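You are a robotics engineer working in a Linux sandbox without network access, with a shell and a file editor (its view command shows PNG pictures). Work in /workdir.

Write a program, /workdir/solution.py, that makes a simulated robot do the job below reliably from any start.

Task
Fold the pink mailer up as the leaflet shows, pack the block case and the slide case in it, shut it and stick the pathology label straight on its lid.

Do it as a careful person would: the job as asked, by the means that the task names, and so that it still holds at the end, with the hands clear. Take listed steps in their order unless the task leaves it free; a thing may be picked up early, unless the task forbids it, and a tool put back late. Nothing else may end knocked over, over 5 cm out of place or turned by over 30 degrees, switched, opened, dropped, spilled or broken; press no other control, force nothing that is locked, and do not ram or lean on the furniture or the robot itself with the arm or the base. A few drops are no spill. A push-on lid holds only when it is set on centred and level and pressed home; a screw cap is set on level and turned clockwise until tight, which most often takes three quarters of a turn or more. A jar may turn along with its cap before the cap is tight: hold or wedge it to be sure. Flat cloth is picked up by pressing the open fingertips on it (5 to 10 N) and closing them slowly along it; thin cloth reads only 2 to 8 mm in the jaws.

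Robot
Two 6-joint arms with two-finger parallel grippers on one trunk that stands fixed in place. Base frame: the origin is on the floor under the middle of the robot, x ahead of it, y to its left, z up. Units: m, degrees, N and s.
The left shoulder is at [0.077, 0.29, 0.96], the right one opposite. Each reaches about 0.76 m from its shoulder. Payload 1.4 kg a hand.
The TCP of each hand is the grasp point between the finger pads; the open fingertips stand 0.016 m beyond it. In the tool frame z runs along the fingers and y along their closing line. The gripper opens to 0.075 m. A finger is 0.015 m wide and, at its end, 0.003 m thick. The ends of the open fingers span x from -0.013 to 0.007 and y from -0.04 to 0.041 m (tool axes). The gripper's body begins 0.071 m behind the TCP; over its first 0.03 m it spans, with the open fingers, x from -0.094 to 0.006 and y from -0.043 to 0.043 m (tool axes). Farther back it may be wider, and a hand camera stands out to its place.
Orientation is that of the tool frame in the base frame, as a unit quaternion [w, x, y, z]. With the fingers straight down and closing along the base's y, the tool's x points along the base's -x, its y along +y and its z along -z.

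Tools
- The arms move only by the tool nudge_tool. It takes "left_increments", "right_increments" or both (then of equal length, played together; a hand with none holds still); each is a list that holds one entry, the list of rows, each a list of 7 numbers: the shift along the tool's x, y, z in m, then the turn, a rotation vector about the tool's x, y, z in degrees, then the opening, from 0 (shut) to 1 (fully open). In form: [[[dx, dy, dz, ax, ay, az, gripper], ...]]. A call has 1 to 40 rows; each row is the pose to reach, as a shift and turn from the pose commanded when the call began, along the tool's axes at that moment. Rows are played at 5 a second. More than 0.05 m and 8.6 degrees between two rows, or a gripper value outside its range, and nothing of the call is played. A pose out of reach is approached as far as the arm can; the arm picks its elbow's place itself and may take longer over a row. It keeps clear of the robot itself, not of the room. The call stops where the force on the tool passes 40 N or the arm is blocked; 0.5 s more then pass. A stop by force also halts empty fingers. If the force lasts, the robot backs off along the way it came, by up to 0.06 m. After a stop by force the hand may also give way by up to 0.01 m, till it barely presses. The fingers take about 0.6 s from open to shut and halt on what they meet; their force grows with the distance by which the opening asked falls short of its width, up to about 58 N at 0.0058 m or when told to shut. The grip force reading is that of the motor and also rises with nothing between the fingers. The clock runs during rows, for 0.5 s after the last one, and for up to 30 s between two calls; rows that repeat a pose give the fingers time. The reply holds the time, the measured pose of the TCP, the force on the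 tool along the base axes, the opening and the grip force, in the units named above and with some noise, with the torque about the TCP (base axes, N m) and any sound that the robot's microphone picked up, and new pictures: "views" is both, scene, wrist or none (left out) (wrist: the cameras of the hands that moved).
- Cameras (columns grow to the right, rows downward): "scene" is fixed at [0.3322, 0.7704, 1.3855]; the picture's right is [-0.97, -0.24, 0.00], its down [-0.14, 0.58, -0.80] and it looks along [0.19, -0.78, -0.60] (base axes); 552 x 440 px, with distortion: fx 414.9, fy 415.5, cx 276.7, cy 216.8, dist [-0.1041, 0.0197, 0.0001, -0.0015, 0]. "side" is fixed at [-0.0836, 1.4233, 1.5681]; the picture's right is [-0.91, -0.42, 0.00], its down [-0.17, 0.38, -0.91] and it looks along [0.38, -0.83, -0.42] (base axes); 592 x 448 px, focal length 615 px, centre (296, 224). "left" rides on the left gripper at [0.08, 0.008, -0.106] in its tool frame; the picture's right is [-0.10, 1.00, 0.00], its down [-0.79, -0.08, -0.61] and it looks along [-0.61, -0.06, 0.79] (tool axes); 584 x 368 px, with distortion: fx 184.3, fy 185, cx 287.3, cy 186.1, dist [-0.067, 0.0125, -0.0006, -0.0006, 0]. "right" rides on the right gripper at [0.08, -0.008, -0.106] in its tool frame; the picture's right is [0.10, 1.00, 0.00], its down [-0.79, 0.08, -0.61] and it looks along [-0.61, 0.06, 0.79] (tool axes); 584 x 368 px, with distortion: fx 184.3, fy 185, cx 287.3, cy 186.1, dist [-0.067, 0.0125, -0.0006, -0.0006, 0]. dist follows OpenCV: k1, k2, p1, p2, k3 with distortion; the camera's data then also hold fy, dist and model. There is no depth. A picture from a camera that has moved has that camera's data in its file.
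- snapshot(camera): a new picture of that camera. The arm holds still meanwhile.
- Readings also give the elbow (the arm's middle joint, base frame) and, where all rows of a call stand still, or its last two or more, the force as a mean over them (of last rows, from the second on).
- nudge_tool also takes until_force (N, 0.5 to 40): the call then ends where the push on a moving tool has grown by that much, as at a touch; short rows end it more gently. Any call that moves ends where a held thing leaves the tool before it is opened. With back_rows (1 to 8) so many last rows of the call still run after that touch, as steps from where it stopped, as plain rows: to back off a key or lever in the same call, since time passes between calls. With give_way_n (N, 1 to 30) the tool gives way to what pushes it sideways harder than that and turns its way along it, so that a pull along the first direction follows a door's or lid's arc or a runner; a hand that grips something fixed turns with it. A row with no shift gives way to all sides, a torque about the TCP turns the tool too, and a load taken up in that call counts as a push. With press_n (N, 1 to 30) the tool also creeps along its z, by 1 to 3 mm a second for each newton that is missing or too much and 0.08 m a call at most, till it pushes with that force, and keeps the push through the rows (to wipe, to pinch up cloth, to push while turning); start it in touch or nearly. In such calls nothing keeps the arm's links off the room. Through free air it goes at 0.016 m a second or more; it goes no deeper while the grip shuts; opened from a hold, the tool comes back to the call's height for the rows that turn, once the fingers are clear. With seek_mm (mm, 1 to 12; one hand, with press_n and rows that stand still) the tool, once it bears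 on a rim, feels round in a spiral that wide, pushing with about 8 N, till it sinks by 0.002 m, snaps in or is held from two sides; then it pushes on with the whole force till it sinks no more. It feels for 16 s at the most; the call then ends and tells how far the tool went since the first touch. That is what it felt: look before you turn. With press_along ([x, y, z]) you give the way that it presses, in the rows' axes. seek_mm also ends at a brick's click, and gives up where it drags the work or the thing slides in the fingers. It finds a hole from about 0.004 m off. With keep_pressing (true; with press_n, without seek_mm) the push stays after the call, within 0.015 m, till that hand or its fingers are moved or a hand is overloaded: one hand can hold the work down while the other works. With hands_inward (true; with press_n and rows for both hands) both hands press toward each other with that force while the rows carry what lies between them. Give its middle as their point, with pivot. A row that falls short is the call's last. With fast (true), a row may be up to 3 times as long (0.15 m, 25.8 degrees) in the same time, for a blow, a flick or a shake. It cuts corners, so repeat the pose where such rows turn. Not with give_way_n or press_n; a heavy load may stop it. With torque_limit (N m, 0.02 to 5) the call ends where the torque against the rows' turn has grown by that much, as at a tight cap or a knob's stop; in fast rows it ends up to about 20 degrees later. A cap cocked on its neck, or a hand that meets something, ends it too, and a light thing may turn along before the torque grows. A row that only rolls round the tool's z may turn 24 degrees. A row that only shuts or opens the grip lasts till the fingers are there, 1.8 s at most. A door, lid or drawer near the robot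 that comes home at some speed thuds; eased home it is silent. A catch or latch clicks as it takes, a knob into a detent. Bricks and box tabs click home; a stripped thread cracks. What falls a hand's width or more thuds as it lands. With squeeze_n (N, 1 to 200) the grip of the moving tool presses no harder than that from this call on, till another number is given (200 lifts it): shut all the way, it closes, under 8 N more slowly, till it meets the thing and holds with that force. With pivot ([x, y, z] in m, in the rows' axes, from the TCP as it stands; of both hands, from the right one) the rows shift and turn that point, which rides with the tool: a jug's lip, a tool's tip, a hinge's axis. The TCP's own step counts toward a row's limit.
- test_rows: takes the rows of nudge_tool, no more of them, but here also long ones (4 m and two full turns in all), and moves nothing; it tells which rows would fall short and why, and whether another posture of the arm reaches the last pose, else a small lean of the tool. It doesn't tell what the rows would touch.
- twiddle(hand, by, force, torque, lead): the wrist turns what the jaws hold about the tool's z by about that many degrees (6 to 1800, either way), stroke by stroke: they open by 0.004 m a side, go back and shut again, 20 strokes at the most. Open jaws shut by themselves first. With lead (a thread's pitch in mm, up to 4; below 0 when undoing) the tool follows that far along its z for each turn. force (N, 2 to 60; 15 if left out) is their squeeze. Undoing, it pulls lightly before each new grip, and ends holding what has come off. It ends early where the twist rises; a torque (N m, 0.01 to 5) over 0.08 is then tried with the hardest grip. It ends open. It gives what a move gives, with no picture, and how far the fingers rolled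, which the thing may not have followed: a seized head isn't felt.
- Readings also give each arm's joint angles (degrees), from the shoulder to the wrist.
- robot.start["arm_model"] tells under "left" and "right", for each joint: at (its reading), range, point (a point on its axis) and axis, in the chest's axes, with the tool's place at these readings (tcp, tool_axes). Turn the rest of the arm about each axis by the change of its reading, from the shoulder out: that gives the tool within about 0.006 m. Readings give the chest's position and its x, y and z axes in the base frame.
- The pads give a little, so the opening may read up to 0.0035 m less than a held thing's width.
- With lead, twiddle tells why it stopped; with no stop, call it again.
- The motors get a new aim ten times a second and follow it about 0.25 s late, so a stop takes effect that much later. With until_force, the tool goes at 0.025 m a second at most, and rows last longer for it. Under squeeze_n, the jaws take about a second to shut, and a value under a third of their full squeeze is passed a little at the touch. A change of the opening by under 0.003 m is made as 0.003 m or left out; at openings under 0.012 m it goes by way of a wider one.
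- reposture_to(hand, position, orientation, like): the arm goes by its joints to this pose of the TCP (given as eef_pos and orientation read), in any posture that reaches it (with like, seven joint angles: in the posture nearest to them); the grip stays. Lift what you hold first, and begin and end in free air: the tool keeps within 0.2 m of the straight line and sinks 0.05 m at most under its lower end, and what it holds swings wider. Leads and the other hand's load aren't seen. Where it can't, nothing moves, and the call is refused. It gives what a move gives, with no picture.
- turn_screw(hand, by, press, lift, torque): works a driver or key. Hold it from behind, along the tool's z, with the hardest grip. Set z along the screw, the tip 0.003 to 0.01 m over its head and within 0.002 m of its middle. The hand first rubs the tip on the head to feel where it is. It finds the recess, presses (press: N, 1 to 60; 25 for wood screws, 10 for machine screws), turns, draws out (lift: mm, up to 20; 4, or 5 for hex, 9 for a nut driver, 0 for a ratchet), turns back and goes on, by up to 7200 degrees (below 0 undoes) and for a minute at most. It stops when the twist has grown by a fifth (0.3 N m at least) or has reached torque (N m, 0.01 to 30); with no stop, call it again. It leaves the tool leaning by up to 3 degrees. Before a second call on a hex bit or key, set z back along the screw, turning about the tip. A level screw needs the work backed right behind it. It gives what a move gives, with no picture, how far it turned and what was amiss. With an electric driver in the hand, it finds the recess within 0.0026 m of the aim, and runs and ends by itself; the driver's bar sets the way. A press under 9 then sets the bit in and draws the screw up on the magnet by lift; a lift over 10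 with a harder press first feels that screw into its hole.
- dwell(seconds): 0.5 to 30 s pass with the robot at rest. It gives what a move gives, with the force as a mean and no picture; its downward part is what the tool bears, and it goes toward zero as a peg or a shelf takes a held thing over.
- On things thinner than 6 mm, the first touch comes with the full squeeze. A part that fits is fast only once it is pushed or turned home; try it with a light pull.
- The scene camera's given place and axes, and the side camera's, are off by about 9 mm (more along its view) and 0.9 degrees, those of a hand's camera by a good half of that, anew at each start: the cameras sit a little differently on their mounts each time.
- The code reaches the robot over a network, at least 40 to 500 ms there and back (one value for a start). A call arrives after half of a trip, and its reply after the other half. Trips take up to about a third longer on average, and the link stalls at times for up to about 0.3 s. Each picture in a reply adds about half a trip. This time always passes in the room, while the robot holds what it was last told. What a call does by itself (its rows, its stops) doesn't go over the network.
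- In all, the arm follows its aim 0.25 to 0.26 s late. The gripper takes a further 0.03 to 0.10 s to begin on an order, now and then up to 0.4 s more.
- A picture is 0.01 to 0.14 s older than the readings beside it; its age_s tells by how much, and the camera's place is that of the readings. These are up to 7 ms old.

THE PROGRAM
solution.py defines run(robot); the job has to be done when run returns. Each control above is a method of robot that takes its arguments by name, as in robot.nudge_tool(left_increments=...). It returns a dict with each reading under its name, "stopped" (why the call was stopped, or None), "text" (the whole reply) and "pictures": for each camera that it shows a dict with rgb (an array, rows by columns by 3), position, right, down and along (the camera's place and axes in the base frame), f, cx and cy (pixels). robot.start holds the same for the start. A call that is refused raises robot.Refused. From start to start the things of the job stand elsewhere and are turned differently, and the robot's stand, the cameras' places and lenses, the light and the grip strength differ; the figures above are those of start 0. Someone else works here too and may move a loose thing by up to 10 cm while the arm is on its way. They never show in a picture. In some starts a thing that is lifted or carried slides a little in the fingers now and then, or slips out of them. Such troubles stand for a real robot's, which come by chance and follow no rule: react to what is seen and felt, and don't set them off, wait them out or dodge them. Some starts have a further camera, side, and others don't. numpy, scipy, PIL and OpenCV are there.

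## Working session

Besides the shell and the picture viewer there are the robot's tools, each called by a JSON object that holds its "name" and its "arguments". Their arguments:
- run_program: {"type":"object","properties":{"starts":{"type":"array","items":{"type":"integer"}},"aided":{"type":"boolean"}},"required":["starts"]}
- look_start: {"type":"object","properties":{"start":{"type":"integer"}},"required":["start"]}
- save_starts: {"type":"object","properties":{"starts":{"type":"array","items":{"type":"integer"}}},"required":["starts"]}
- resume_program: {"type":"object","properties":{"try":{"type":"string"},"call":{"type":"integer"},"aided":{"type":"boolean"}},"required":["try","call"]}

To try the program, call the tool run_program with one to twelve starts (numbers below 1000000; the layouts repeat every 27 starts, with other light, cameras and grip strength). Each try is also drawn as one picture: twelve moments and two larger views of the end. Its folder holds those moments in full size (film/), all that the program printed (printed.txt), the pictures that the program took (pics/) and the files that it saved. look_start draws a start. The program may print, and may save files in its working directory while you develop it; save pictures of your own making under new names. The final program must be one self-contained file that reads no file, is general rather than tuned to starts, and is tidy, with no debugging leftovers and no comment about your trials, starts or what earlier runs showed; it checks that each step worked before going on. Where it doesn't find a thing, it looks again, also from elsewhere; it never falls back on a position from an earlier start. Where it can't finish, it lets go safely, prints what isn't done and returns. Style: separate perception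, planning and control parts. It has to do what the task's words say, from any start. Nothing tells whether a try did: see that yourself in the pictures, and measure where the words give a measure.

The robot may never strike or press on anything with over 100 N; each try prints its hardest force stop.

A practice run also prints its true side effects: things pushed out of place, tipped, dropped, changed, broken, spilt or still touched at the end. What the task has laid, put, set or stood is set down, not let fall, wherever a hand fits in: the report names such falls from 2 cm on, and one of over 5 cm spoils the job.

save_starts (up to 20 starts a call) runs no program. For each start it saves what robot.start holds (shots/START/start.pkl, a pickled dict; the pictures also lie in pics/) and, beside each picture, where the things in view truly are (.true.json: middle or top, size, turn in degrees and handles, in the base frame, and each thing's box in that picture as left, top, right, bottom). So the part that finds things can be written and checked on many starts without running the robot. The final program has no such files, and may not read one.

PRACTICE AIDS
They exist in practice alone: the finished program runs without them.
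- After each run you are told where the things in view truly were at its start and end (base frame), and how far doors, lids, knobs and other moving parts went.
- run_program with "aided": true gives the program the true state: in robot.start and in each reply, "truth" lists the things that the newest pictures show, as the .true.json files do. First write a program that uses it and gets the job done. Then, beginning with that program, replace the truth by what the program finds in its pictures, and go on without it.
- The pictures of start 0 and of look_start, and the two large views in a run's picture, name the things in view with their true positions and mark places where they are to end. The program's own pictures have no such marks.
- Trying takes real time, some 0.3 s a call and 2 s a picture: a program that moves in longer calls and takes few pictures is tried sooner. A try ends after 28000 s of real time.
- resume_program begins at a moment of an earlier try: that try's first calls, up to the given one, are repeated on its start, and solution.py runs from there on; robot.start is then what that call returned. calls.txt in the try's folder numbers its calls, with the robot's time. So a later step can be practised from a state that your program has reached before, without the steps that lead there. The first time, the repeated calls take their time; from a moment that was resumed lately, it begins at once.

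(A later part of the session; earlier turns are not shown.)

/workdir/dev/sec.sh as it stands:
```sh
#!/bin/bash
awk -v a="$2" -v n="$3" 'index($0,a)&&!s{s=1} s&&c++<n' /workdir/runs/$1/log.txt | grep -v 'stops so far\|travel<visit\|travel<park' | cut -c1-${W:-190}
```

```bash
cd /workdir; sed -n 236,440p src/g_job.py
```

```text
            self.arms.move(**{hand: [Way(arm.tool, force=NO_FORCE, rows=2), Way(gap=16.0, rows=1), Way(top, step=8)]})
            self.arms.jaws(hand, 0.0, 3, squeeze_n=squeeze)
            grip = arm.grip
            for depth in (3, 8, 13, 19) if grip < 28 else ():
                if self.arms.clicks > clicks or apply(arm.tool, TIP)[2] < floor + 8 or np.linalg.norm(arm.felt) > 33:
                    break
                self.arms.move(**{hand: [Way(shifted(top, depth * down), force=min(1.3 * grip, 30) * down, rows=3)]})
            squeeze = float(np.clip(squeeze + 0.6 * (21 - grip), 8, 22))
        self.arms.move(options={'squeeze_n': 200}, **{hand: [Way(arm.tool, 0.0, -16 * Z, rows=3)]})

    def press_side(self, hand):
        """Press on the top of a rolled wall whose tab has entered the slot without locking."""
        sign = SIDES[hand]
        creases = {f'{hand} outer': 90, f'{hand} top': 80, f'{hand} inner': 100}
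        self.mailer = self.mailer.folded(creases)
        tools = [(self.mailer.place @ reaching(aim(back, -sign * inward, spin), (80.5 * sign, -5, RIM)),)
                 for back, inward, spin in product((10, 20), (10, 20), (90 * sign, 0))]
        tool, = self.planner.choose(tools, lambda tool: self.planner.trial(hand, [Scene(Way(tool, 0.0, -16 * Z), self.mailer, (*creases,))]))
        self.travel(hand, shifted(tool, 20 * Z), 0.0, then=[Way(tool, step=6), Way(force=-16 * Z, rows=5), Way(rows=2)])
        self.let_up(hand)

    def close_side(self, hand):
        """Make a side wall while the other hand holds the box.

        Without a click, the wall counts as locked only if it stays shut by itself again and again."""
        creases, clicks, stayed = [f'{hand} {part}' for part in ('outer', 'top', 'inner')], self.arms.clicks, 0
        for _ in range(9):
            if self.mailer.point(creases[2], 215 * SIDES[hand], 0)[2] - self.mailer.place[2, 3] < 18 and self.mailer.angles[creases[0]] < 45:
                self.start_side(hand)
                continue
            stayed = stayed + 1 if sum(self.mailer.angles[name] for name in creases) > 255 else 0
            with suppress(Failure):
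                if stayed % 2:
                    self.press_side(hand)
                elif self.roll_over(hand):
                    self.lock_side(hand, clicks)
            if self.arms.clicks > clicks or stayed == 4:
                break
            self.let_go(hand, STROKE)
            self.look(hand, dict(zip(creases, (50, 50, 20))))
        else:
            raise Failure(f'the {hand} side wall does not lock')
        self.done.add(f'{hand} side')
        self.mailer = self.mailer.folded({**dict(zip(creases, (90, 86, 94))), 'front': 89, 'back': 88,
                                          f'{hand} front ear': 90, f'{hand} back ear': 90})

    def close_right(self):
        """Hold the back wall up with the left hand while the right side is rolled over its ear."""
        if not any(self.raise_back() for _ in range(6)):
            raise Failure('the back wall does not come up')
        self.let_go('right', self.arms['right'].gap + 26 * (self.mailer.angles['right outer'] > 14))
        self.look('right', {'back': 86})
        if self.mailer.angles['back'] < 75:
            raise Failure('the back wall has slipped')
        self.close_side('right')
        self.let_go('left', 18, self.turned((-10, -25, 50)))
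        self.look('left')

    def close_left(self):
        if not self.arms['right'].force.any():
            self.hold_wall('right', {None: []})
        self.close_side('left')
        for hand in HANDS:
            away = -80 * self.arms[hand].goal[:3, 2]
            self.make_way(hand, self.retreat(hand, away))
            self.let_go(hand, 24, away)
        self.look('left', {'left outer': 90, 'right outer': 90})

    def shift_box(self, hand='left'):
        """Slide the box by its front wall to where both hands reach all around it."""
        arm, target = self.arms[hand], flat_pose(*working_place(self.table, self.mailer), self.mailer.place[2, 3])
        if self.arms[OTHER[hand]].force.any():
            self.withdraw()
        self.hold_wall(hand, {None: []})
        end = target @ inverse(self.mailer.place) @ arm.goal
        self.make_way(hand, end)
        self.arms.move(**{hand: [Way(force=-1 * Z, rows=2), Way(end, step=12)]})
        self.mailer = Mailer(target, self.mailer.angles)
        self.let_go(hand, 26, 45 * Z)
        self.look(hand)

    def home(self, name):
        return self.mailer.place @ pose(turn(Z, -90), (*PLACES[name], CARD))

    def plan_grip(self, hand, name, case):
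        """The hand's way round a case, and the case's pose once the jaws have squared it."""
        def squared(skew, flip):
            return foot @ pose(turn(Z, flip)) @ reaching(turn(Z, skew), CASE_GRIP, CASE_GRIP)

        def around(place, play, tilt, lean):
            return Way(place @ reaching(turn(Z, 90) @ aim(lean, tilt), CASE_GRIP, PAD), min(SIZES[name][1] + play, STROKE), step=10)

        def ways(skew, flip, *leans):
            return around(squared(skew, flip), 20 + abs(skew) / 2, *leans), around(self.home(name), 12, *leans)

        def trial(*option):
            for way, height in product(ways(*option), (0, 50)):
                yield self.planner.room(Stance(self.arms[hand], shifted(way.tool, height * Z), way.gap), self.mailer, None, ())

        foot, crowded = base_of(name, case), self.room_round(name, case) < 16
        option = self.planner.choose(product((0, -15, 15, -30, 30), (0, 180), (0, 10), (30, 38, 24)), trial, enough=5 - self.planner.caution)
        if (crowded or min(trial(*option)) < 3) and self.tries[f'packing the {name}'] < 4:
            raise NoRoom(f'the {name} lies too close to something')
        return ways(*option)[0], squared(*option[:2]) @ inverse(foot) @ case

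    def room_round(self, name, case):
        """How far a case would lie from everything else."""
        self.planner.obstacles.pop(name, None)
        cloud = apply(case, block_cloud(SIZES[name]))
        return min([self.mailer.distance(cloud), *self.planner.clearances(cloud)])

    def drag_free(self, hand, name):
        """Drag a case that cannot be taken where it lies, under the shut fingers, to a roomier and nearer place."""
        case = self.things[name]
        top = apply(case, SIZES[name][2] * Z)
        reach = top - shoulder(hand)
        shift = max((50 * turn(Z, heading) @ X for heading in range(0, 360, 20)), key=lambda shift: (
            min(self.room_round(name, shifted(case, shift)), 35) - 0.3 * np.linalg.norm(reach + shift)))
        tools = [(reaching(turn(Z, np.degrees(np.arctan2(-reach[0], reach[1]))) @ aim(lean, 0, 90), top),) for lean in (20, 32, 44, 56)]
        tool, = self.planner.choose(tools, lambda tool: self.planner.trial(
            hand, [Scene(Way(shifted(tool, share * shift), 0.0, NO_FORCE), self.mailer, ()) for share in (0, 1)]))
        self.travel(hand, backed_off(tool, 35), 0.0, then=[Way(tool, step=7), Way(force=-5 * Z, rows=2)])
        self.rise(hand, [Way(shifted(tool, shift), force=3 * unit(shift) - 5 * Z, step=8), Way(force=NO_FORCE, rows=2)], 50)
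        self.spot(name)

    def pack(self, name, hand='right'):
        """Take a case by its long sides and set it down on the box's floor."""
        arm = self.arms[hand]
        self.park(OTHER[hand])
        if name not in self.things and self.is_packed(hand, name):
            return self.done.add(name)
        try:
            case = self.hover(name, lambda place: shifted(self.plan_grip(hand, name, place)[0].tool, 45 * Z), STROKE)
        except NoRoom:
            return self.drag_free(hand, name)
        around, case = self.plan_grip(hand, name, case)
        self.arms.move(**{hand: [around._replace(tool=shifted(around.tool, 36 * Z)), Way(rows=1), around]})
        if arm.lag[2] > 12:
            self.rise(hand, [], 70)
            self.spot(name)
            return self.drag_free(hand, name)
        self.arms.settle(hand)
        self.arms.jaws(hand, 0.0, 3, squeeze_n=25)
        width, held = arm.width, inverse(arm.tool) @ case
        del self.things[name]
        try:
            self.check_hold(hand, name)
            self.arms.move(hold=0, **{hand: [Way(shifted(arm.tool, 50 * Z), step=14)]})
            self.check_hold(hand, name)
            target = self.home(name) @ inverse(base_of(name, case)) @ case @ inverse(held)
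            self.travel(hand, shifted(target, self.turned((0, -25, 90))), 0.0, load=apply(held, block_cloud(SIZES[name])))
            self.glance()
            self.check_hold(hand, name)
            seen = fit_thing(self.eyes.take(hand), name, arm.tool @ held)
            target = self.home(name) @ inverse(base_of(name, seen.place if seen.support > CLEARLY else arm.tool @ held)) @ arm.tool
            self.arms.move(**{hand: [Way(shifted(target, self.turned((0, 2, height))), step=12) for height in (70, 10)]})
            self.check_hold(hand, name)
            self.arms.move(**{hand: [*(Way(shifted(target, self.turned((0, SHOVES[name], height))), step=5) for height in (8, 0)),
                                     Way(force=-2 * Z, rows=2)]})
        except Failure:
            if arm.width > 12:
                self.travel(hand, shifted(case @ inverse(held), 30 * Z), 0.0, then=[Way(case @ inverse(held), step=6)])
            raise
        finally:
            self.arms.jaws(hand, width + 12, 3, squeeze_n=200)
            self.arms.move(hold=0, **{hand: [Way(force=NO_FORCE, rows=1), Way(shifted(arm.goal, self.turned((0, -12 - SHOVES[name], 85))), step=14)]})
        if self.is_packed(hand, name):
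            self.done.add(name)

    def check_hold(self, hand, name):
        if self.arms[hand].width < 12:
            raise Failure(f'the {name} is not in the hand')

    def is_packed(self, hand, name):
        floor = self.mailer.point('floor', *PLACES[name], CARD)
        views = [viewpoint(facing(hand, *view), floor, 290) for view in TOP_VIEWS]
        return any(lies_in(*self.eyes.take(hand), name, self.mailer) for _ in self.visit(hand, views))

    def start_tuck(self, hand='right'):
        """Pinch the tuck flap from the side and fold it, though not so far that it loses its spring."""
        sign, start = SIDES[hand], self.mailer.angles['tuck']

        def scene(angle, slant, end, rest=start, gap=0.0):
            strain = np.clip((angle - rest) / (end - rest), 0, 1)
            mailer = self.mailer.folded({'tuck': angle, 'lid': self.mailer.angles['lid'] - 9 * strain})
            frame = mailer.frames()['tuck']
            along = -sign * cos(slant) * X - sin(slant) * Y
            edge = sign * sin(slant) * X - cos(slant) * Y
            tool = reaching(np.column_stack([edge, np.cross(along, edge), along]), (54 * sign, 240, HALF_CARD), PAD)
            return Scene(Way(frame @ tool, gap, self.turned(3.3 * strain * Y), 8), mailer, ('tuck',))

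        slant, end = self.hold_wall(OTHER[hand], {
            (slant, end): [scene(end, slant, end), scene(start, slant, end, gap=30)]
            for end, slant in product((88, 80, 72), (12, 22))})
        around = scene(start, slant, end, gap=30).way
        self.travel(hand, backed_off(around.tool, 45), around.gap, then=[around])
        self.arms.settle(hand)
        self.arms.move(**{hand: [Way(gap=0.0, rows=1), Way(rows=1)]})
        self.check_pinch(hand)
        self.arms.move(**{hand: [scene(angle, slant, end).way for angle in np.linspace(start, end, 8)[1:]]})
        self.arms.wait(3)
        rest = rest_angle(end) + 4
        ways = [scene(angle, slant, end, rest).way for angle in np.linspace(end, rest, 4)[1:]]
        self.arms.move(hold=0, **{hand: [*ways, Way(gap=24.0, rows=1), Way(rows=1), Way(backed_off(ways[-1].tool, 45))]})
        self.look(hand, {'tuck': rest})
```

```bash
cd /workdir; cat src/f_skills.py
```

```text
# ----------------------------------------------------------------------------------------------
# Skills
# ----------------------------------------------------------------------------------------------

# Ways to hold a camera, each as (back, inward, spin), and for the survey with the fingertips' place.
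SURVEY_VIEWS = (((0, 0, 0), (300, -130, 990)), ((15, 35, -55), (420, -70, 930)), ((10, 10, 90), (480, -250, 950)))
STUDY_VIEWS = (((0, 30, 0), (-30, -60, 70)), ((0, 10, 90), (0, -90, 70)), ((45, 10, 30), (-40, -40, 90)),
               ((15, 15, -60), (30, -110, 80)), ((10, 40, 60), (-30, -120, 100)))
LOW_VIEWS = ((15, 25, 20), (25, 35, 45), (5, 15, 0), (15, 45, 0), (30, 10, -20), (35, 45, 20))
SIDE_VIEWS = ((40, 35, 0), (30, 50, 30), (45, 15, 0), (55, 45, 0))
TOP_VIEWS = ((5, 10, 90), (12, 20, 70), (15, 0, 0), (20, 30, 45))
LABEL_VIEWS = ((0, 30, 90), (-10, 40, 90), (0, 45, 45), (10, 20, 90))
# The least opening that the jaws read when they pinch the card.
THINNEST = 0.8


class Skills:
    """What the hands and cameras can do, and what is known of the things."""

    def __init__(self, robot):
        self.arms = Arms(robot)
        self.eyes = Eyes(self.arms)
        self.planner = Planner(self.arms)
        self.mailer = Mailer(flat_pose(450, 100, SQUARE, TABLE))
        self.table = None
        self.things = {}

    def turned(self, rotation):
        return self.mailer.place[:3, :3] @ rotation

    def travel(self, hand, goal, gap, then=(), load=NO_LOAD):
        """Go through free air to a goal, let the arm catch up, and play some more ways from there."""
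        self.arms.move(**{hand: self.planner.route(hand, goal, gap, self.mailer, load) + ([Way(rows=2), *then] if then else [])})

    def park(self, hand):
        self.travel(hand, PARK[hand], self.arms[hand].gap)
        if self.arms[hand].adrift:
            self.arms.realign(hand)

    def make_way(self, hand, tool):
        """Park the other hand if it is idle and in the way of a pose."""
        other = self.planner.stance(OTHER[hand])
        if not other.force.any() and min(Stance(self.arms[hand], shifted(tool, rise * Z)).room_beside(other) for rise in (0, 40)) < 20:
            self.park(OTHER[hand])

    def retreat(self, hand, away):
        """Where a hand can go when it is to leave a given way."""
        goal = self.arms[hand].goal
        ends = (shifted(goal, away), shifted(goal, 30 * Z), backed_off(goal, 30))
        return next((end for end in ends if joint_room(hand, end) > -3), goal)

    def let_up(self, hand):
        self.arms.move(hold=0, **{hand: [Way(force=NO_FORCE, rows=2), Way(self.retreat(hand, 25 * Z))]})

    def let_go(self, hand, gap, away=None):
        """Ease off, open the jaws and leave, along the fingers unless told otherwise."""
        end = self.retreat(hand, -45 * self.arms[hand].goal[:3, 2] if away is None else away)
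        self.arms.move(hold=0, options={'squeeze_n': 200}, **{
            hand: [Way(force=NO_FORCE, rows=2), Way(gap=gap, rows=1), Way(rows=1), Way(end, step=14)]})

    def rise(self, hand, ways, height=30):
        """Play some ways and leave upward."""
        last = [self.arms[hand].goal, *(way.tool for way in ways if way.tool is not None)][-1]
        self.arms.move(hold=0, **{hand: [*ways, Way(shifted(last, height * Z), force=NO_FORCE)]})

    def withdraw(self):
        """Let go of whatever is touched and bring both hands to rest."""
        for (hand, arm), (away, near) in product(self.arms.items(), ((None, 15), (45 * Z, 10))):
            if arm.force.any() or self.mailer.distance(apply(arm.tool, hand_cloud(arm.width))) < near:
                with suppress(Failure):
                    self.let_go(hand, max(arm.gap, 20) if arm.gap < 40 else STROKE, away)
        for hand in (*HANDS, HANDS[0]):
            with suppress(Failure):
                self.park(hand)

    def visit(self, hand, tools, ousting=True):
        """Bring a hand to each of some poses that it can get to, if need be and allowed by parking the other."""
        for tool in tools:
            with suppress(Failure):
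                if joint_room(hand, tool) > 3:
                    if ousting:
                        self.make_way(hand, tool)
                    if self.planner.room(Stance(self.arms[hand], tool, self.arms[hand].gap), self.mailer) > 8:
                        self.travel(hand, tool, self.arms[hand].gap)
                        yield

    def pictures_from(self, views, origin):
        pictures = []
        for hand, sign in SIDES.items():
            tools = [reaching(facing(hand, *view), origin + np.multiply(tip, (1, sign, 1))) for view, tip in views]
            for _ in self.visit(hand, tools):
                pictures += self.eyes.take(hand)
            self.park(hand)
        return pictures

    def survey(self):
        """Find the blank, the free room on the table and the other things."""
        self.withdraw()
        for origin in ((0, 40, 0), (-30, 90, -30), (30, -20, 30)):
            pictures = self.pictures_from(SURVEY_VIEWS, np.array(origin))
            blank = self.eyes.calibrate(pictures, find_mailer(pictures, self.mailer, 280, 180))
            if blank:
                self.mailer, self.survey_pictures = blank, pictures
                return self.map_table()
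        raise Failure('the mailer was not found')

    def map_table(self):
        self.table = Table(self.survey_pictures)
        for name in SIZES:
            self.note(name, find_thing(self.survey_pictures, name, self.mailer.place[2, 3] + HEIGHTS[name]))
        if 'label' in self.things:
            self.table.take_up(self.things['label'] @ pose(position=BOARD_FROM_LABEL), np.divide(BOARD_SIZE, 2))

    def study(self):
        """Look at the blank closely from many sides, to learn where the fingertips truly are."""
        pictures = self.pictures_from(STUDY_VIEWS, self.mailer.place[:3, 3])
        blank = self.eyes.calibrate(pictures, self.mailer)
        if not blank:
            raise Failure('the pictures of the blank disagree')
        self.mailer = blank
        self.map_table()

    def note(self, name, place):
        if place is not None:
            self.things[name] = place
            self.planner.avoid(name, place)

    def glance(self, unsure=()):
        """See the mailer from where the hands are. Returns whether that worked."""
        seen = track_mailer(self.eyes.take(), self.mailer, unsure)
        self.mailer = seen or self.mailer
        return seen is not None

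    def look(self, hand, expected=()):
        """See where the mailer stands and whether some creases are folded as expected."""
        self.mailer = self.mailer.folded(dict(expected))
        middle = np.mean([self.mailer.point(name, *PANELS[name].outline.mean(0)) for name in ('floor', *expected)], 0)
        views, distance = (SIDE_VIEWS, 310) if self.mailer.angles['back'] > 40 else (LOW_VIEWS, 240)
        for looker in [hand] if self.arms[OTHER[hand]].force.any() else [hand, OTHER[hand]]:
            tools = [viewpoint(facing(looker, *view), middle, distance) for view in views]
            tools += [viewpoint(facing(looker, *view), middle + 30 * Z, 290) for view in LOW_VIEWS + TOP_VIEWS]
            for _ in islice(self.visit(looker, tools), 3):
                if self.glance(list(expected)):
                    return
        raise Failure('the mailer is not to be seen')

    def spot(self, name, hand='right'):
        """Look for a case or the label: from where the hand is, where it was, and then all about."""
        z = self.mailer.place[2, 3] + HEIGHTS[name]
        targets = [place[:3, 3] for key, place in self.things.items() if key == name]
        targets += [np.array([x, y, z]) for x, y in ((500, -200), (630, -230), (450, -50), (450, -340))]
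        tools = [viewpoint(facing(hand, *view), target, 250) for view in ((20, 0, 0), (10, 10, 90)) for target in targets]
        for _ in chain([None], self.visit(hand, tools)):
            place = find_thing(self.eyes.take(hand), name, z)
            if place is not None:
                self.note(name, place)
                return place
        raise Failure(f'the {name} was not found')

    def hover(self, name, above, gap, hand='right'):
        """Go to the pose that above gives for a thing's place, until the thing is seen to stay where it was."""
        place = self.things[name] if name in self.things else self.spot(name)
        for _ in range(3):
            self.travel(hand, above(place), gap)
            place = self.spot(name)
            if apart(above(place), self.arms[hand].tool)[0] < 14:
                return place
        raise Failure(f'the {name} does not stay in place')

    def fit_beside(self, hand, holders, touching, works, enough=14):
        """An option of the other hand's work, and a stance for this hand, that leave each other room.

        works gives the scenes of that work for each of its options."""
        stances = {option: [Stance(self.arms[OTHER[hand]], *scene.way[:3]) for scene in scenes]
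                   for option, scenes in works.items()}

        def trial(option, holder):
            yield self.planner.room(holder, self.mailer, Stance(self.arms[OTHER[hand]], PARK[OTHER[hand]]), touching)
            for worker, (_, mailer, touched) in zip(stances[option], works[option]):
                yield self.planner.room(worker, mailer, holder, touched)
                yield self.planner.room(holder, mailer, worker, touching)

        option, holder = self.planner.choose(product(works, holders), trial, enough)
        self.make_way(hand, holder.tool)
        return option, holder

    def approach(self, hand, tool, gap):
        """Bring a hand close to the mailer that nothing holds, and see that it still stands where it did.

        Returns the mailer as it stands to this hand."""
        self.travel(hand, tool, gap)
        own, *others = self.eyes.take(hand) if self.arms[OTHER[hand]].force.any() else self.eyes.take(hand, OTHER[hand])
        seen = track_mailer([own, *others], self.mailer, ()) or self.mailer
        doubt = (12 if self.mailer.angles['back'] > 70 else 7) + min(self.planner.caution, 7)
        if max(apart(seen.place, self.mailer.place)) > doubt:
            self.mailer = seen
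            raise Failure('the mailer has moved')
        return Mailer(own.eye(np.zeros(6)) @ inverse(own.eye()) @ seen.place, seen.angles)

    def hold_down(self, hand, spots, force, works, backs=(0, 15, -15), enough=14):
        """Press the mailer on the table with shut fingers. Returns an option of works that leaves room."""
        sign, arm = SIDES[hand], self.arms[hand]
        holders = [Stance(self.arms[hand], reaching(self.turned(aim(back, -sign * inward, sign * spin)),
                                         apply(self.mailer.place, (*spot, CARD))), 0.0, -force * Z)
                   for spot, back, inward, spin in product(spots, backs, (30, 42, 18, 52), (0, 45, 90))]
        holders.sort(key=lambda holder: max(apart(arm.goal, holder.tool)) >= 8)
        option, holder = self.fit_beside(hand, holders, FLAT_HELD, works, enough)
        if arm.force.any():
            if max(apart(arm.goal, holder.tool)) < 8:
                self.arms.move(**{hand: [Way(force=holder.force, rows=2)]})
                return option
            self.let_up(hand)
        self.approach(hand, shifted(holder.tool, 18 * Z), 0.0)
        self.arms.move(**{hand: [Way(holder.tool, step=7), Way(force=holder.force, rows=3)]})
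        return option

    def hold_floor(self, hand, force, works, enough=14):
        return self.hold_down(hand, [(x * SIDES[hand], 24) for x in (25, 50)], force, works, enough=enough)

    def hold_wall(self, hand, works):
        """Hold the box by its front wall. Returns an option of works that leaves room."""
        sign, arm = SIDES[hand], self.arms[hand]
        holders = [self.planner.stance(hand)] if arm.force.any() else [
            Stance(self.arms[hand], self.pinch_way(self.mailer, 'front', (x * sign, -104), aim(0, -sign * inward, spin * sign)).tool,
                   0.0, -14 * Z) for x, inward, spin in product((42, 52), (30, 42, 18), (90, -90))]
        option, holder = self.fit_beside(hand, holders, ('front',), works)
        if not arm.force.any():
            self.approach(hand, shifted(holder.tool, 40 * Z), 26.0)
            self.arms.move(**{hand: [Way(holder.tool, step=10)]})
            self.arms.settle(hand)
            self.arms.move(**{hand: [Way(gap=0.0, rows=1), Way(rows=1), Way(force=holder.force, rows=2)]})
            self.check_pinch(hand)
        return option

    def catch(self, hand, swing, push, angle):
        """Take a flat flap's edge on a finger's pad, from the table, and bend the flap up."""
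        arm, length, line = self.arms[hand], swing.length, swing.outward + swing.skew
        self.travel(hand, swing.tool(length + 6, 18), swing.gap, then=[
            Way(swing.tool(length + 6, 5), step=8), Way(swing.tool(length + 6, 0), force=-3 * Z, rows=3)])
        swing.foot = swing.foot + swing.tip(arm.tool)[1] * Z
        force = -3 * Z - (push + 1) * line
        self.arms.move(**{hand: [Way(swing.tool(length, 0), force=-3 * Z - 2 * line, rows=3), Way(force=force, rows=3)]})
        for _ in range(2):
            if swing.tip(arm.tool)[0] > length + 1:
                force = force + 1.5 * Z - line
                self.arms.move(**{hand: [Way(force=force, rows=3)]})
        for _ in range(2):
            if swing.tip(arm.tool)[1] > 1.3:
                force = force - 2.5 * Z
                self.arms.move(**{hand: [Way(force=force + push * line, rows=2), Way(force=force, rows=2)]})
        self.arms.move(hold=0, **{hand: [swing.way(a, inward=push, load=load)._replace(rows=3) for a, load in ((1, 0.3), (6, 1))]})
        self.follow(hand, [swing.way(a, inward=push, step=step) for a, step in ((14, 4), (22, 4), ((22 + angle) / 2, 6), (angle, 7))], Z)
        rest = rest_angle(angle)
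        return [swing.way((angle + rest) / 2, inward=push / 2, load=0.5), swing.way(rest, load=0),
                Way(swing.tool(length + 6, length * sin(rest) + 2), step=9)]

    def check_pinch(self, hand):
        if self.arms[hand].width < THINNEST:
            raise Failure('the card is not between the fingers')

    def pinch_way(self, mailer, name, spot, rotation, force=NO_FORCE, step=8):
        return Way(reaching(self.turned(rotation), mailer.point(name, *spot), PAD), 0.0, force, step)

    def bend(self, hand, swing, depth, angle, end, load, stride=22):
        """Follow a fold's arc, pushing the harder the more the finger lags. Returns the angle reached."""
        arm = self.arms[hand]
        for _ in range(int((end - angle) / stride) + 3):
            target = min(angle + stride, end)
            self.arms.move(hold=0, **{hand: [swing.rolling(a, depth, load=load) for a in ((angle + target) / 2, target)]})
            lag = wrap(swing.bearing(arm.goal) - swing.bearing(arm.tool))
            angle, load = target - lag, np.clip(load + 0.02 * lag, 0.7, 2.6)
            if angle > end - 4:
                break
        return angle

    def push_over(self, hand, swings, hold, depth, angle, seconds, load=1.0, beyond=0.0):
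        """Fold a raised flap to an angle and some mm beyond, hold it for a while, and see how far it springs back."""
        name, rest, arm = swings[0].name, rest_angle(angle), self.arms[hand]
        start = self.mailer.angles[name]
        swing = hold(works={swing: [swing.scene(swing.rolling(a, depth), a) for a in (angle, (angle + start) / 2, start)]
                            for swing in swings})
        behind = shifted(swing.rolling(start, depth).tool, 12 * swing.outward)
        self.travel(hand, backed_off(behind, depth + 15), 0.0, then=[
            Way(behind, step=10), swing.rolling(start, depth, load=0), swing.rolling(start + 15, depth, load=0.6)])
        self.bend(hand, swing, depth, start + 15, angle, load)
        if beyond:
            self.arms.move(hold=0, **{hand: [Way(shifted(arm.goal, beyond * unit(arm.force)), rows=2)]})
        self.arms.wait(seconds)
        back = [swing.rolling(a, depth, step=10, load=share)
                for a, share in zip(np.linspace(angle, rest - 6, 4)[1:], (0.6, 0.2, 0))]
        self.arms.move(**{hand: back + [Way(backed_off(back[-1].tool, 35), force=NO_FORCE)]})
        self.look(hand, {name: rest + 8})

    def follow(self, hand, ways, axes=(1, 1, 1)):
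        """Play a path way by way, and after each make up for the force that was misjudged along some axes."""
        arm, extra = self.arms[hand], NO_FORCE
        for way in ways:
            self.arms.move(hold=0, **{hand: [way._replace(force=way.force + extra)]})
            extra = np.clip(extra - 0.5 * TIP_STIFFNESS * arm.lag * axes, -4, 4)
```

```bash
cd /workdir; dev/sec.sh 084_start90 '== ' 75 | cut -c1-200; cat dev/mont.py | head -40
```

```text
== sliding the blank into place | call 18 42s
   choose 20 stroke<slide 6 [1, 20, array([-102.,   80.,    3.]), array([102., -80.,   3.])] [191. 182.  20.  50.  58.  40.  83. 419. 416. 421. 407.]
   19 travel<slide L[-101 74 24] e[0.7 -5.6 -3.8] F[0 -2 0] w0.0 g40
   20 travel<slide R[97 -86 27] e[-5.4 -5.5 -1.3] F[-0 -3 0] w0.0 g44
 SEE#4 0.88 0s [484.3 248.6 -56.1] moved[2.8 5.4 0.0]0.5 
   true M(484 245 1|-58 t0)  | err [-2.9 2.2 -1.2]1.9  
   23 slide L[-105 72 5] e[-1.2 -3.2 1.6] F[-1 -0 7] w0.0 g40 R[100 -88 7] e[2.0 -1.8 4.2] F[1 -5 8] w0.0 g44
   24 slide L[10 120 6] e[1.2 1.3 2.9] F[-4 -3 4] w0.0 g40 R[88 -123 8] e[-1.9 4.6 4.9] F[1 3 5] w0.0 g43
   25 slide L[9 119 45] e[-1.1 -1.3 -5.9] F[0 -0 -2] w0.0 g40 R[86 -123 51] e[-1.7 0.2 -2.1] F[-0 -2 -2] w0.0 g43
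 SEE#5 0.84 0s [516.5 209.5 -83.9] moved[-4.5 8.5 0.0]6.1 
   true M(515 207 2|-86 t0)  | err [-2.4 1.7 -1.2]2.1  
== sliding the blank into place | call 27 67s
   choose 20 stroke<slide 1 [1, 20, array([-184.,    0.,    3.]), array([102., -80.,   3.])] [183. 192.  20.  50.  58.  40.  83. 435. 432. 437. 423.]
   28 travel<slide L[-186 -4 21] e[-1.6 -4.1 -6.9] F[-1 3 -1] w0.0 g40
   29 travel<slide R[106 -83 27] e[3.8 -3.1 -1.0] F[2 -3 0] w0.0 g44
 SEE#6 0.86 0s [515.7 211.4 -83.4] moved[-1.9 -0.6 0.0]0.5 
   true M(515 207 2|-86 t0)  | err [-4.3 1.0 -1.2]2.6  
   32 slide L[-181 0 5] e[0.6 -1.8 2.1] F[-3 -0 7] w0.0 g40 R[103 -83 7] e[-0.5 -2.3 4.0] F[2 -1 6] w0.0 g44
   33 slide L[-178 13 6] e[-0.6 0.4 2.6] F[-1 -4 6] w0.0 g40 R[98 -94 8] e[0.0 6.0 5.0] F[2 4 6] w0.0 g44
   34 slide L[-180 12 49] e[-1.9 -1.2 -2.1] F[1 0 -1] w0.0 g40 R[101 -90 51] e[3.3 3.3 -2.5] F[1 0 -1] w0.0 g44
 SEE#7 0.88 0s [514.7 208.1 -87.2] moved[-3.1 6.7 0.0]2.8 
   true M(513 204 2|-89 t0)  | err [-4.0 1.8 -1.2]1.8  
== studying the blank | call 36 80s
 CAL#8 7/7 [505.8 215.8 -87.4]err[-11.9 -7.0 -2.7]1.6 strain[1.8 1.3 1.6 1.9 1.5 1.7 1.9] [-1.9 0.3 0.3 2.2 -0.6 0.0][-4.2 2.5 -8.6 -0.8 0.4 0.5] [1.6 -0.3 1.0 -3.3 0.0 3.7][-0.2 -3.3 -2.4 -
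 THING#9 block case 0.38 [641.0 -110.8 744.8]-96.5 err[-16.5 1.7 -3.2]1.5
 THING#10 slide case 0.21 [566.5 -104.7 744.3]-95.3 err[-12.4 -0.2 -3.7]2.7
 THING#11 label 0.77 [737.1 -126.4 820.9]-96.2 err[-14.6 -1.0 -2.1]1.8
== bending a front ear up | call 52 119s
   choose 11 fit_beside<hold_down<hold_floor 288 [] [ 55. 210.  20.  50.  14.  11.  58. 101.  59. 159. 189.]
   53 travel<approach R[50 22 19] e[-0.4 -2.4 -2.1] F[4 -3 2] w0.0 g44
 SEE#12 0.81 0s [506.2 212.8 -87.7] moved[3.0 0.2 0.0]-0.3 
   true M(513 204 2|-89 t0)  | err [-8.9 -6.7 -2.7]1.3  
   56 hold_down<hold_floor R[58 18 -7] e[8.4 -6.4 -10.1] F[2 -3 26] w0.0 g44
   57 travel<catch L[-114 -77 4] e[-0.4 -0.5 0.0] F[-0 -0 6] w42.0
   58 catch<start_ear L[-104 -74 6] e[3.6 1.7 1.4] F[-7 1 5] w42.6
   59 catch<start_ear L[-104 -75 10] e[3.5 1.4 0.3] F[-6 -2 -1] w42.6
   60 follow<catch L[-104 -74 14] e[2.9 1.6 -2.1] F[-6 -0 -1] w42.6
   61 follow<catch L[-103 -74 20] e[2.3 1.5 -3.0] F[-6 -1 -0] w42.6
   62 follow<catch L[-99 -74 29] e[1.5 1.6 -2.2] F[-5 -2 0] w42.6
   63 follow<catch L[-94 -74 37] e[0.8 1.9 -1.8] F[-5 -1 2] w42.6
   64 rise<start_ear L[-113 -78 41] e[1.0 -2.4 -2.7] F[1 1 0] w42.0
 SEE#13 0.86 1s [507.6 217.7 -87.3] moved[-1.8 1.8 0.0]0.2 LFE=16
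   true M(514 205 1|-89 t0) LFE=16 | err [-12.8 -6.2 -2.7]1.7  
== bending the front wall up | call 66 152s
   choose 11 fit_beside<hold_down<hold_floor 72 [] [ 44. 212.  20.  50.  14.  11.  58.  99.  61. 159. 187.]
   67 hold_down<hold_floor R[60 16 -7] e[8.3 -6.2 -10.0] F[2 -2 26] w0.0 g44
   68 travel<catch L[-104 -89 9] e[-0.9 -5.3 0.1] F[0 -1 7] w70.2
   69 catch<start_front L[-101 -74 11] e[1.7 4.2 1.4] F[-2 -7 3] w70.5
   70 catch<start_front L[-105 -65 25] e[-2.5 13.0 8.8] F[-3 -5 -3] w70.5 R[60 18 -7] e[7.8 -3.9 -9.9] F[0 -1 25] w0.0 g43
   71 follow<catch L[-107 -59 32] e[-4.4 17.0 7.4] F[-3 -5 -3] w70.5
   72 follow<catch L[-108 -55 36] e[-5.1 18.8 3.6] F[-4 -5 -4] w70.5 R[59 20 -6] e[6.9 -2.4 -9.4] F[0 -0 24] w0.0 g44
   73 follow<catch L[-103 -46 50] e[0.0 17.4 -0.6] F[-2 -2 -3] w70.5
   74 follow<catch L[-97 -32 63] e[6.0 15.2 -1.0] F[-1 -4 1] w70.2
   75 rise<start_front L[-103 -78 71] e[-0.5 5.8 1.1] F[-1 -1 -1] w70.2
 SEE#14 0.74 1s [516.5 220.0 -93.3] moved[-1.9 9.0 0.0]-6.1 F=8 RFE=-4 LFE=18
   true M(525 208 1|-96 t0) F=6 LFE=49 | err [-11.0 -9.7 -2.7]2.7 !! LFE=-31 RFE=-4
== bending the front wall up | call 77 179s
   choose 12 fit_beside<hold_down<hold_floor 72 [] [ 52. 208.  20.  25.  14.  12.  58. 110.  61. 162. 189.]
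   78 hold_down<hold_floor R[58 18 -5] e[6.1 -0.3 -7.9] F[2 -3 24] w0.0 g44
   79 travel<catch L[-104 -88 9] e[-0.6 -4.1 0.3] F[-0 -1 9] w70.2
   80 catch<start_front L[-99 -70 11] e[3.9 7.9 1.7] F[-3 -7 4] w70.5
   81 catch<start_front L[-104 -60 25] e[-0.6 17.2 8.6] F[-3 -4 -2] w70.5 R[58 20 -4] e[5.7 1.5 -7.1] F[1 -0 24] w0.0 g44
   82 follow<catch L[-105 -53 35] e[-2.2 23.6 10.9] F[-3 -5 -3] w70.5 R[55 23 -1] e[3.2 4.3 -4.3] F[-1 0 22] w0.0 g44
   83 follow<catch L[-104 -49 41] e[-1.4 24.6 8.6] F[-2 -3 -2] w70.5 R[54 24 -1] e[2.0 5.4 -3.9] F[-0 1 22] w0.0 g44
# mont.py RUN item...  item: L<look index>[.k] or a pics/film file glob ; optional crop x0,y0,x1,y1 after @
exec(open('/workdir/dev/lib.py').read())
r=sys.argv[1]; ims=[]
for it in sys.argv[2:]:
    it,*crop=it.split('@')
    if it[0]=='L':
        i,*k=it[1:].split('.'); d,p=load_look(r,int(i)); im=draw(p[int(k[0]) if k else 0],None)
    else:
        f=sorted(glob.glob(f'/workdir/runs/{r}/pics/{it}*.png')+glob.glob(f'/workdir/runs/{r}/film/{it}*.png'))[0]; im=cv2.imread(f)
        if 'left' in f or 'right' in f: im=im[::-1,::-1]
    if crop: x0,y0,x1,y1=map(int,crop[0].split(',')); im=im[y0:y1,x0:x1]
    W=int(os.environ.get('W',560)); H=int(W*.66); s=min(W/im.shape[1],H/im.shape[0]); im=cv2.resize(im,None,fx=s,fy=s,interpolation=cv2.INTER_CUBIC)[:H,:W]
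    o=np.zeros((H,W,3),np.uint8); o[:im.shape[0],:im.shape[1]]=im; cv2.putText(o,it,(4,14),0,.5,(0,255,255)); ims.append(o)
montage(ims,min(int(os.environ.get('NC',2)),len(ims)))
```

```bash
cd /workdir; ls -d runs/*start9 runs/*start90 2>/dev/null; grep -n "class Swing" -A75 src/e_plan.py; for r in runs/08[0-4]_*; do n=$(grep -c '== bending the front wall' $r/log.txt); echo -n "$(basename $r):$n "; done
```

```text
runs/076_start9
runs/077_start9
runs/084_start90
141:class Swing:
142-    """The way of a finger that folds a flap about its crease from behind."""
143-
144-    def __init__(self, mailer, name, spot, rotation, gap=0.0, anchor=None, sway=0.0):
145-        parent, hinge, outward, _ = PANELS[name]
146-        frame = mailer.frames()[parent]
147-        self.mailer, self.name, self.gap, self.sway = mailer, name, gap, sway
148-        self.rotation = mailer.place[:3, :3] @ rotation
149-        self.outward, self.up = frame[:3, :3] @ outward, frame[:3, 2]
150-        self.length = (np.r_[spot, 0] - hinge) @ outward
151-        self.foot = apply(frame, (*spot, 0)) - self.length * self.outward
152-        self.moment = crease_moment(name)
153-        line = outward if anchor is None else np.r_[np.subtract(spot, anchor), 0]
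154-        self.skew = frame[:3, :3] @ (line / (line @ outward) - outward)
155-
156-    def tool(self, out, up, depth=0.0, facing=None):
157-        point = finger_point(self.rotation, -self.outward if facing is None else facing, self.gap, depth)
158-        return reaching(self.rotation, self.foot + out * self.outward + up * self.up, point)
159-
160-    def tip(self, tool):
161-        """How far out from the crease, and how high, the fingertip stands."""
162-        offset = apply(tool, finger_point(self.rotation, -self.outward, self.gap)) - self.foot
163-        return offset @ self.outward, offset @ self.up
164-
165-    def bearing(self, tool):
166-        out, up = self.tip(tool)
167-        return np.degrees(np.arctan2(up, out))
168-
169-    def way(self, angle, radius=None, depth=0.0, inward=0.0, load=1.0, step=7.0):
170-        """The finger, so far up from its tip, behind the flap: folding it and pushing toward the crease."""
171-        radius = radius or self.length
172-        along = cos(angle) * self.outward + sin(angle) * self.up
173-        across = cos(angle) * self.up - sin(angle) * self.outward
174-        tool = self.tool(radius * cos(angle) + HALF_CARD * sin(angle),
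175-                         HALF_CARD + radius * sin(angle) + (min(load, 1) * self.sway - HALF_CARD) * cos(angle),
176-                         depth, None if self.gap else across)
177-        return Way(tool, self.gap, load * self.moment / radius * across - inward * (along + self.skew), step)
178-
179-    def rolling(self, angle, depth, **options):
180-        """Like way, but so that nothing slides: the flap's edge rests so far up the finger
181-        until the flap has passed the finger's slope, and from there on the tip pushes."""
182-        slope = np.degrees(np.arctan2(-self.rotation[:, 2] @ self.up, -self.rotation[:, 2] @ self.outward))
183-        if angle < slope:
184-            return self.way(angle, depth=depth, inward=2 * (1 - angle / slope), **options)
185-        hinge = np.cross(self.outward, self.up)
186-        slant = self.rotation[:, 2] @ hinge
187-        way = self.way(angle, self.length - depth * np.sqrt(1 - slant ** 2), **options)
188-        return way._replace(tool=shifted(way.tool, depth * slant * hinge))
189-
190-    def scene(self, way, angle):
191-        return Scene(way, self.mailer.folded({self.name: angle}), (self.name,))
192-
193-    def catching(self, push, angle, *touched):
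194-        """The scenes in which the flat flap is caught by its edge and bent to an angle."""
195-        return [self.scene(self.way(a, inward=push), a)._replace(touched=(self.name, *touched)) for a in (angle, 0)]
196-
197-
198-class Stance:
199-    """A hand's pose, with what is needed to judge the room around it."""
200-
201-    def __init__(self, arm, tool, gap=0.0, force=NO_FORCE, load=NO_LOAD):
202-        hand = arm.hand
203-        self.hand, self.tool, self.gap, self.force = hand, tool, gap, force
204-        self.joint_room = joint_room(hand, tool)
205-        if self.joint_room < -6:
206-            return
207-        joints = solve(hand, tool)
208-        strain = yielding(hand, joints, force) if force.any() else 0
209-        excess = max(1, np.linalg.norm(strain) / MOST_STRAIN)
210-        self.force, self.command = force / excess, forward(hand, joints - arm.offsets + strain / excess)
211-        self.joint_room = min(self.joint_room + 3, joint_room(hand, self.command))
212-        self.cloud = apply(tool, np.vstack([hand_cloud(gap), load]))
213-        self.centres = arm_spheres(hand, tool)[:13]
214-
215-    def room_beside(self, other):
216-        if min(self.joint_room, other.joint_room) < -6:
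080_start0:1 080_start1:1 080_start10:1 080_start16:1 080_start19:1 080_start2:1 080_start26:1 080_start3:1 080_start4:1 080_start5:1 080_start6:1 080_start7:2 081_start17:1 081_start23:1 081_start25:1 081_start28:1 081_start29:1 081_start30:2 081_start34:2 081_start37:1 081_start46:1 081_start47:1 081_start53:1 081_start8:1 082_start19:0 082_start26:0 083_start55:1 083_start56:1 083_start57:1 083_start58:1 083_start59:1 083_start60:1 083_start61:1 083_start62:1 083_start64:1 083_start73:1 083_start79:1 083_start80:1 084_start107:1 084_start81:2 084_start84:1 084_start88:1 084_start90:10 084_start92:1 084_start93:1 084_start94:1 084_start95:1 084_start96:1 084_start97:1 084_start99:1 
```

```bash
cd /workdir; python3 dev/mont.py 084_start90 L13.0 L14.0 L12.0 L12.1; ls runs/084_start90/film | head -20
```

```text
00_0s.png
01_27s.png
02_65s.png
03_88s.png
04_115s.png
05_155s.png
06_197s.png
07_251s.png
08_313s.png
09_387s.png
10_483s.png
11_600s.png
```

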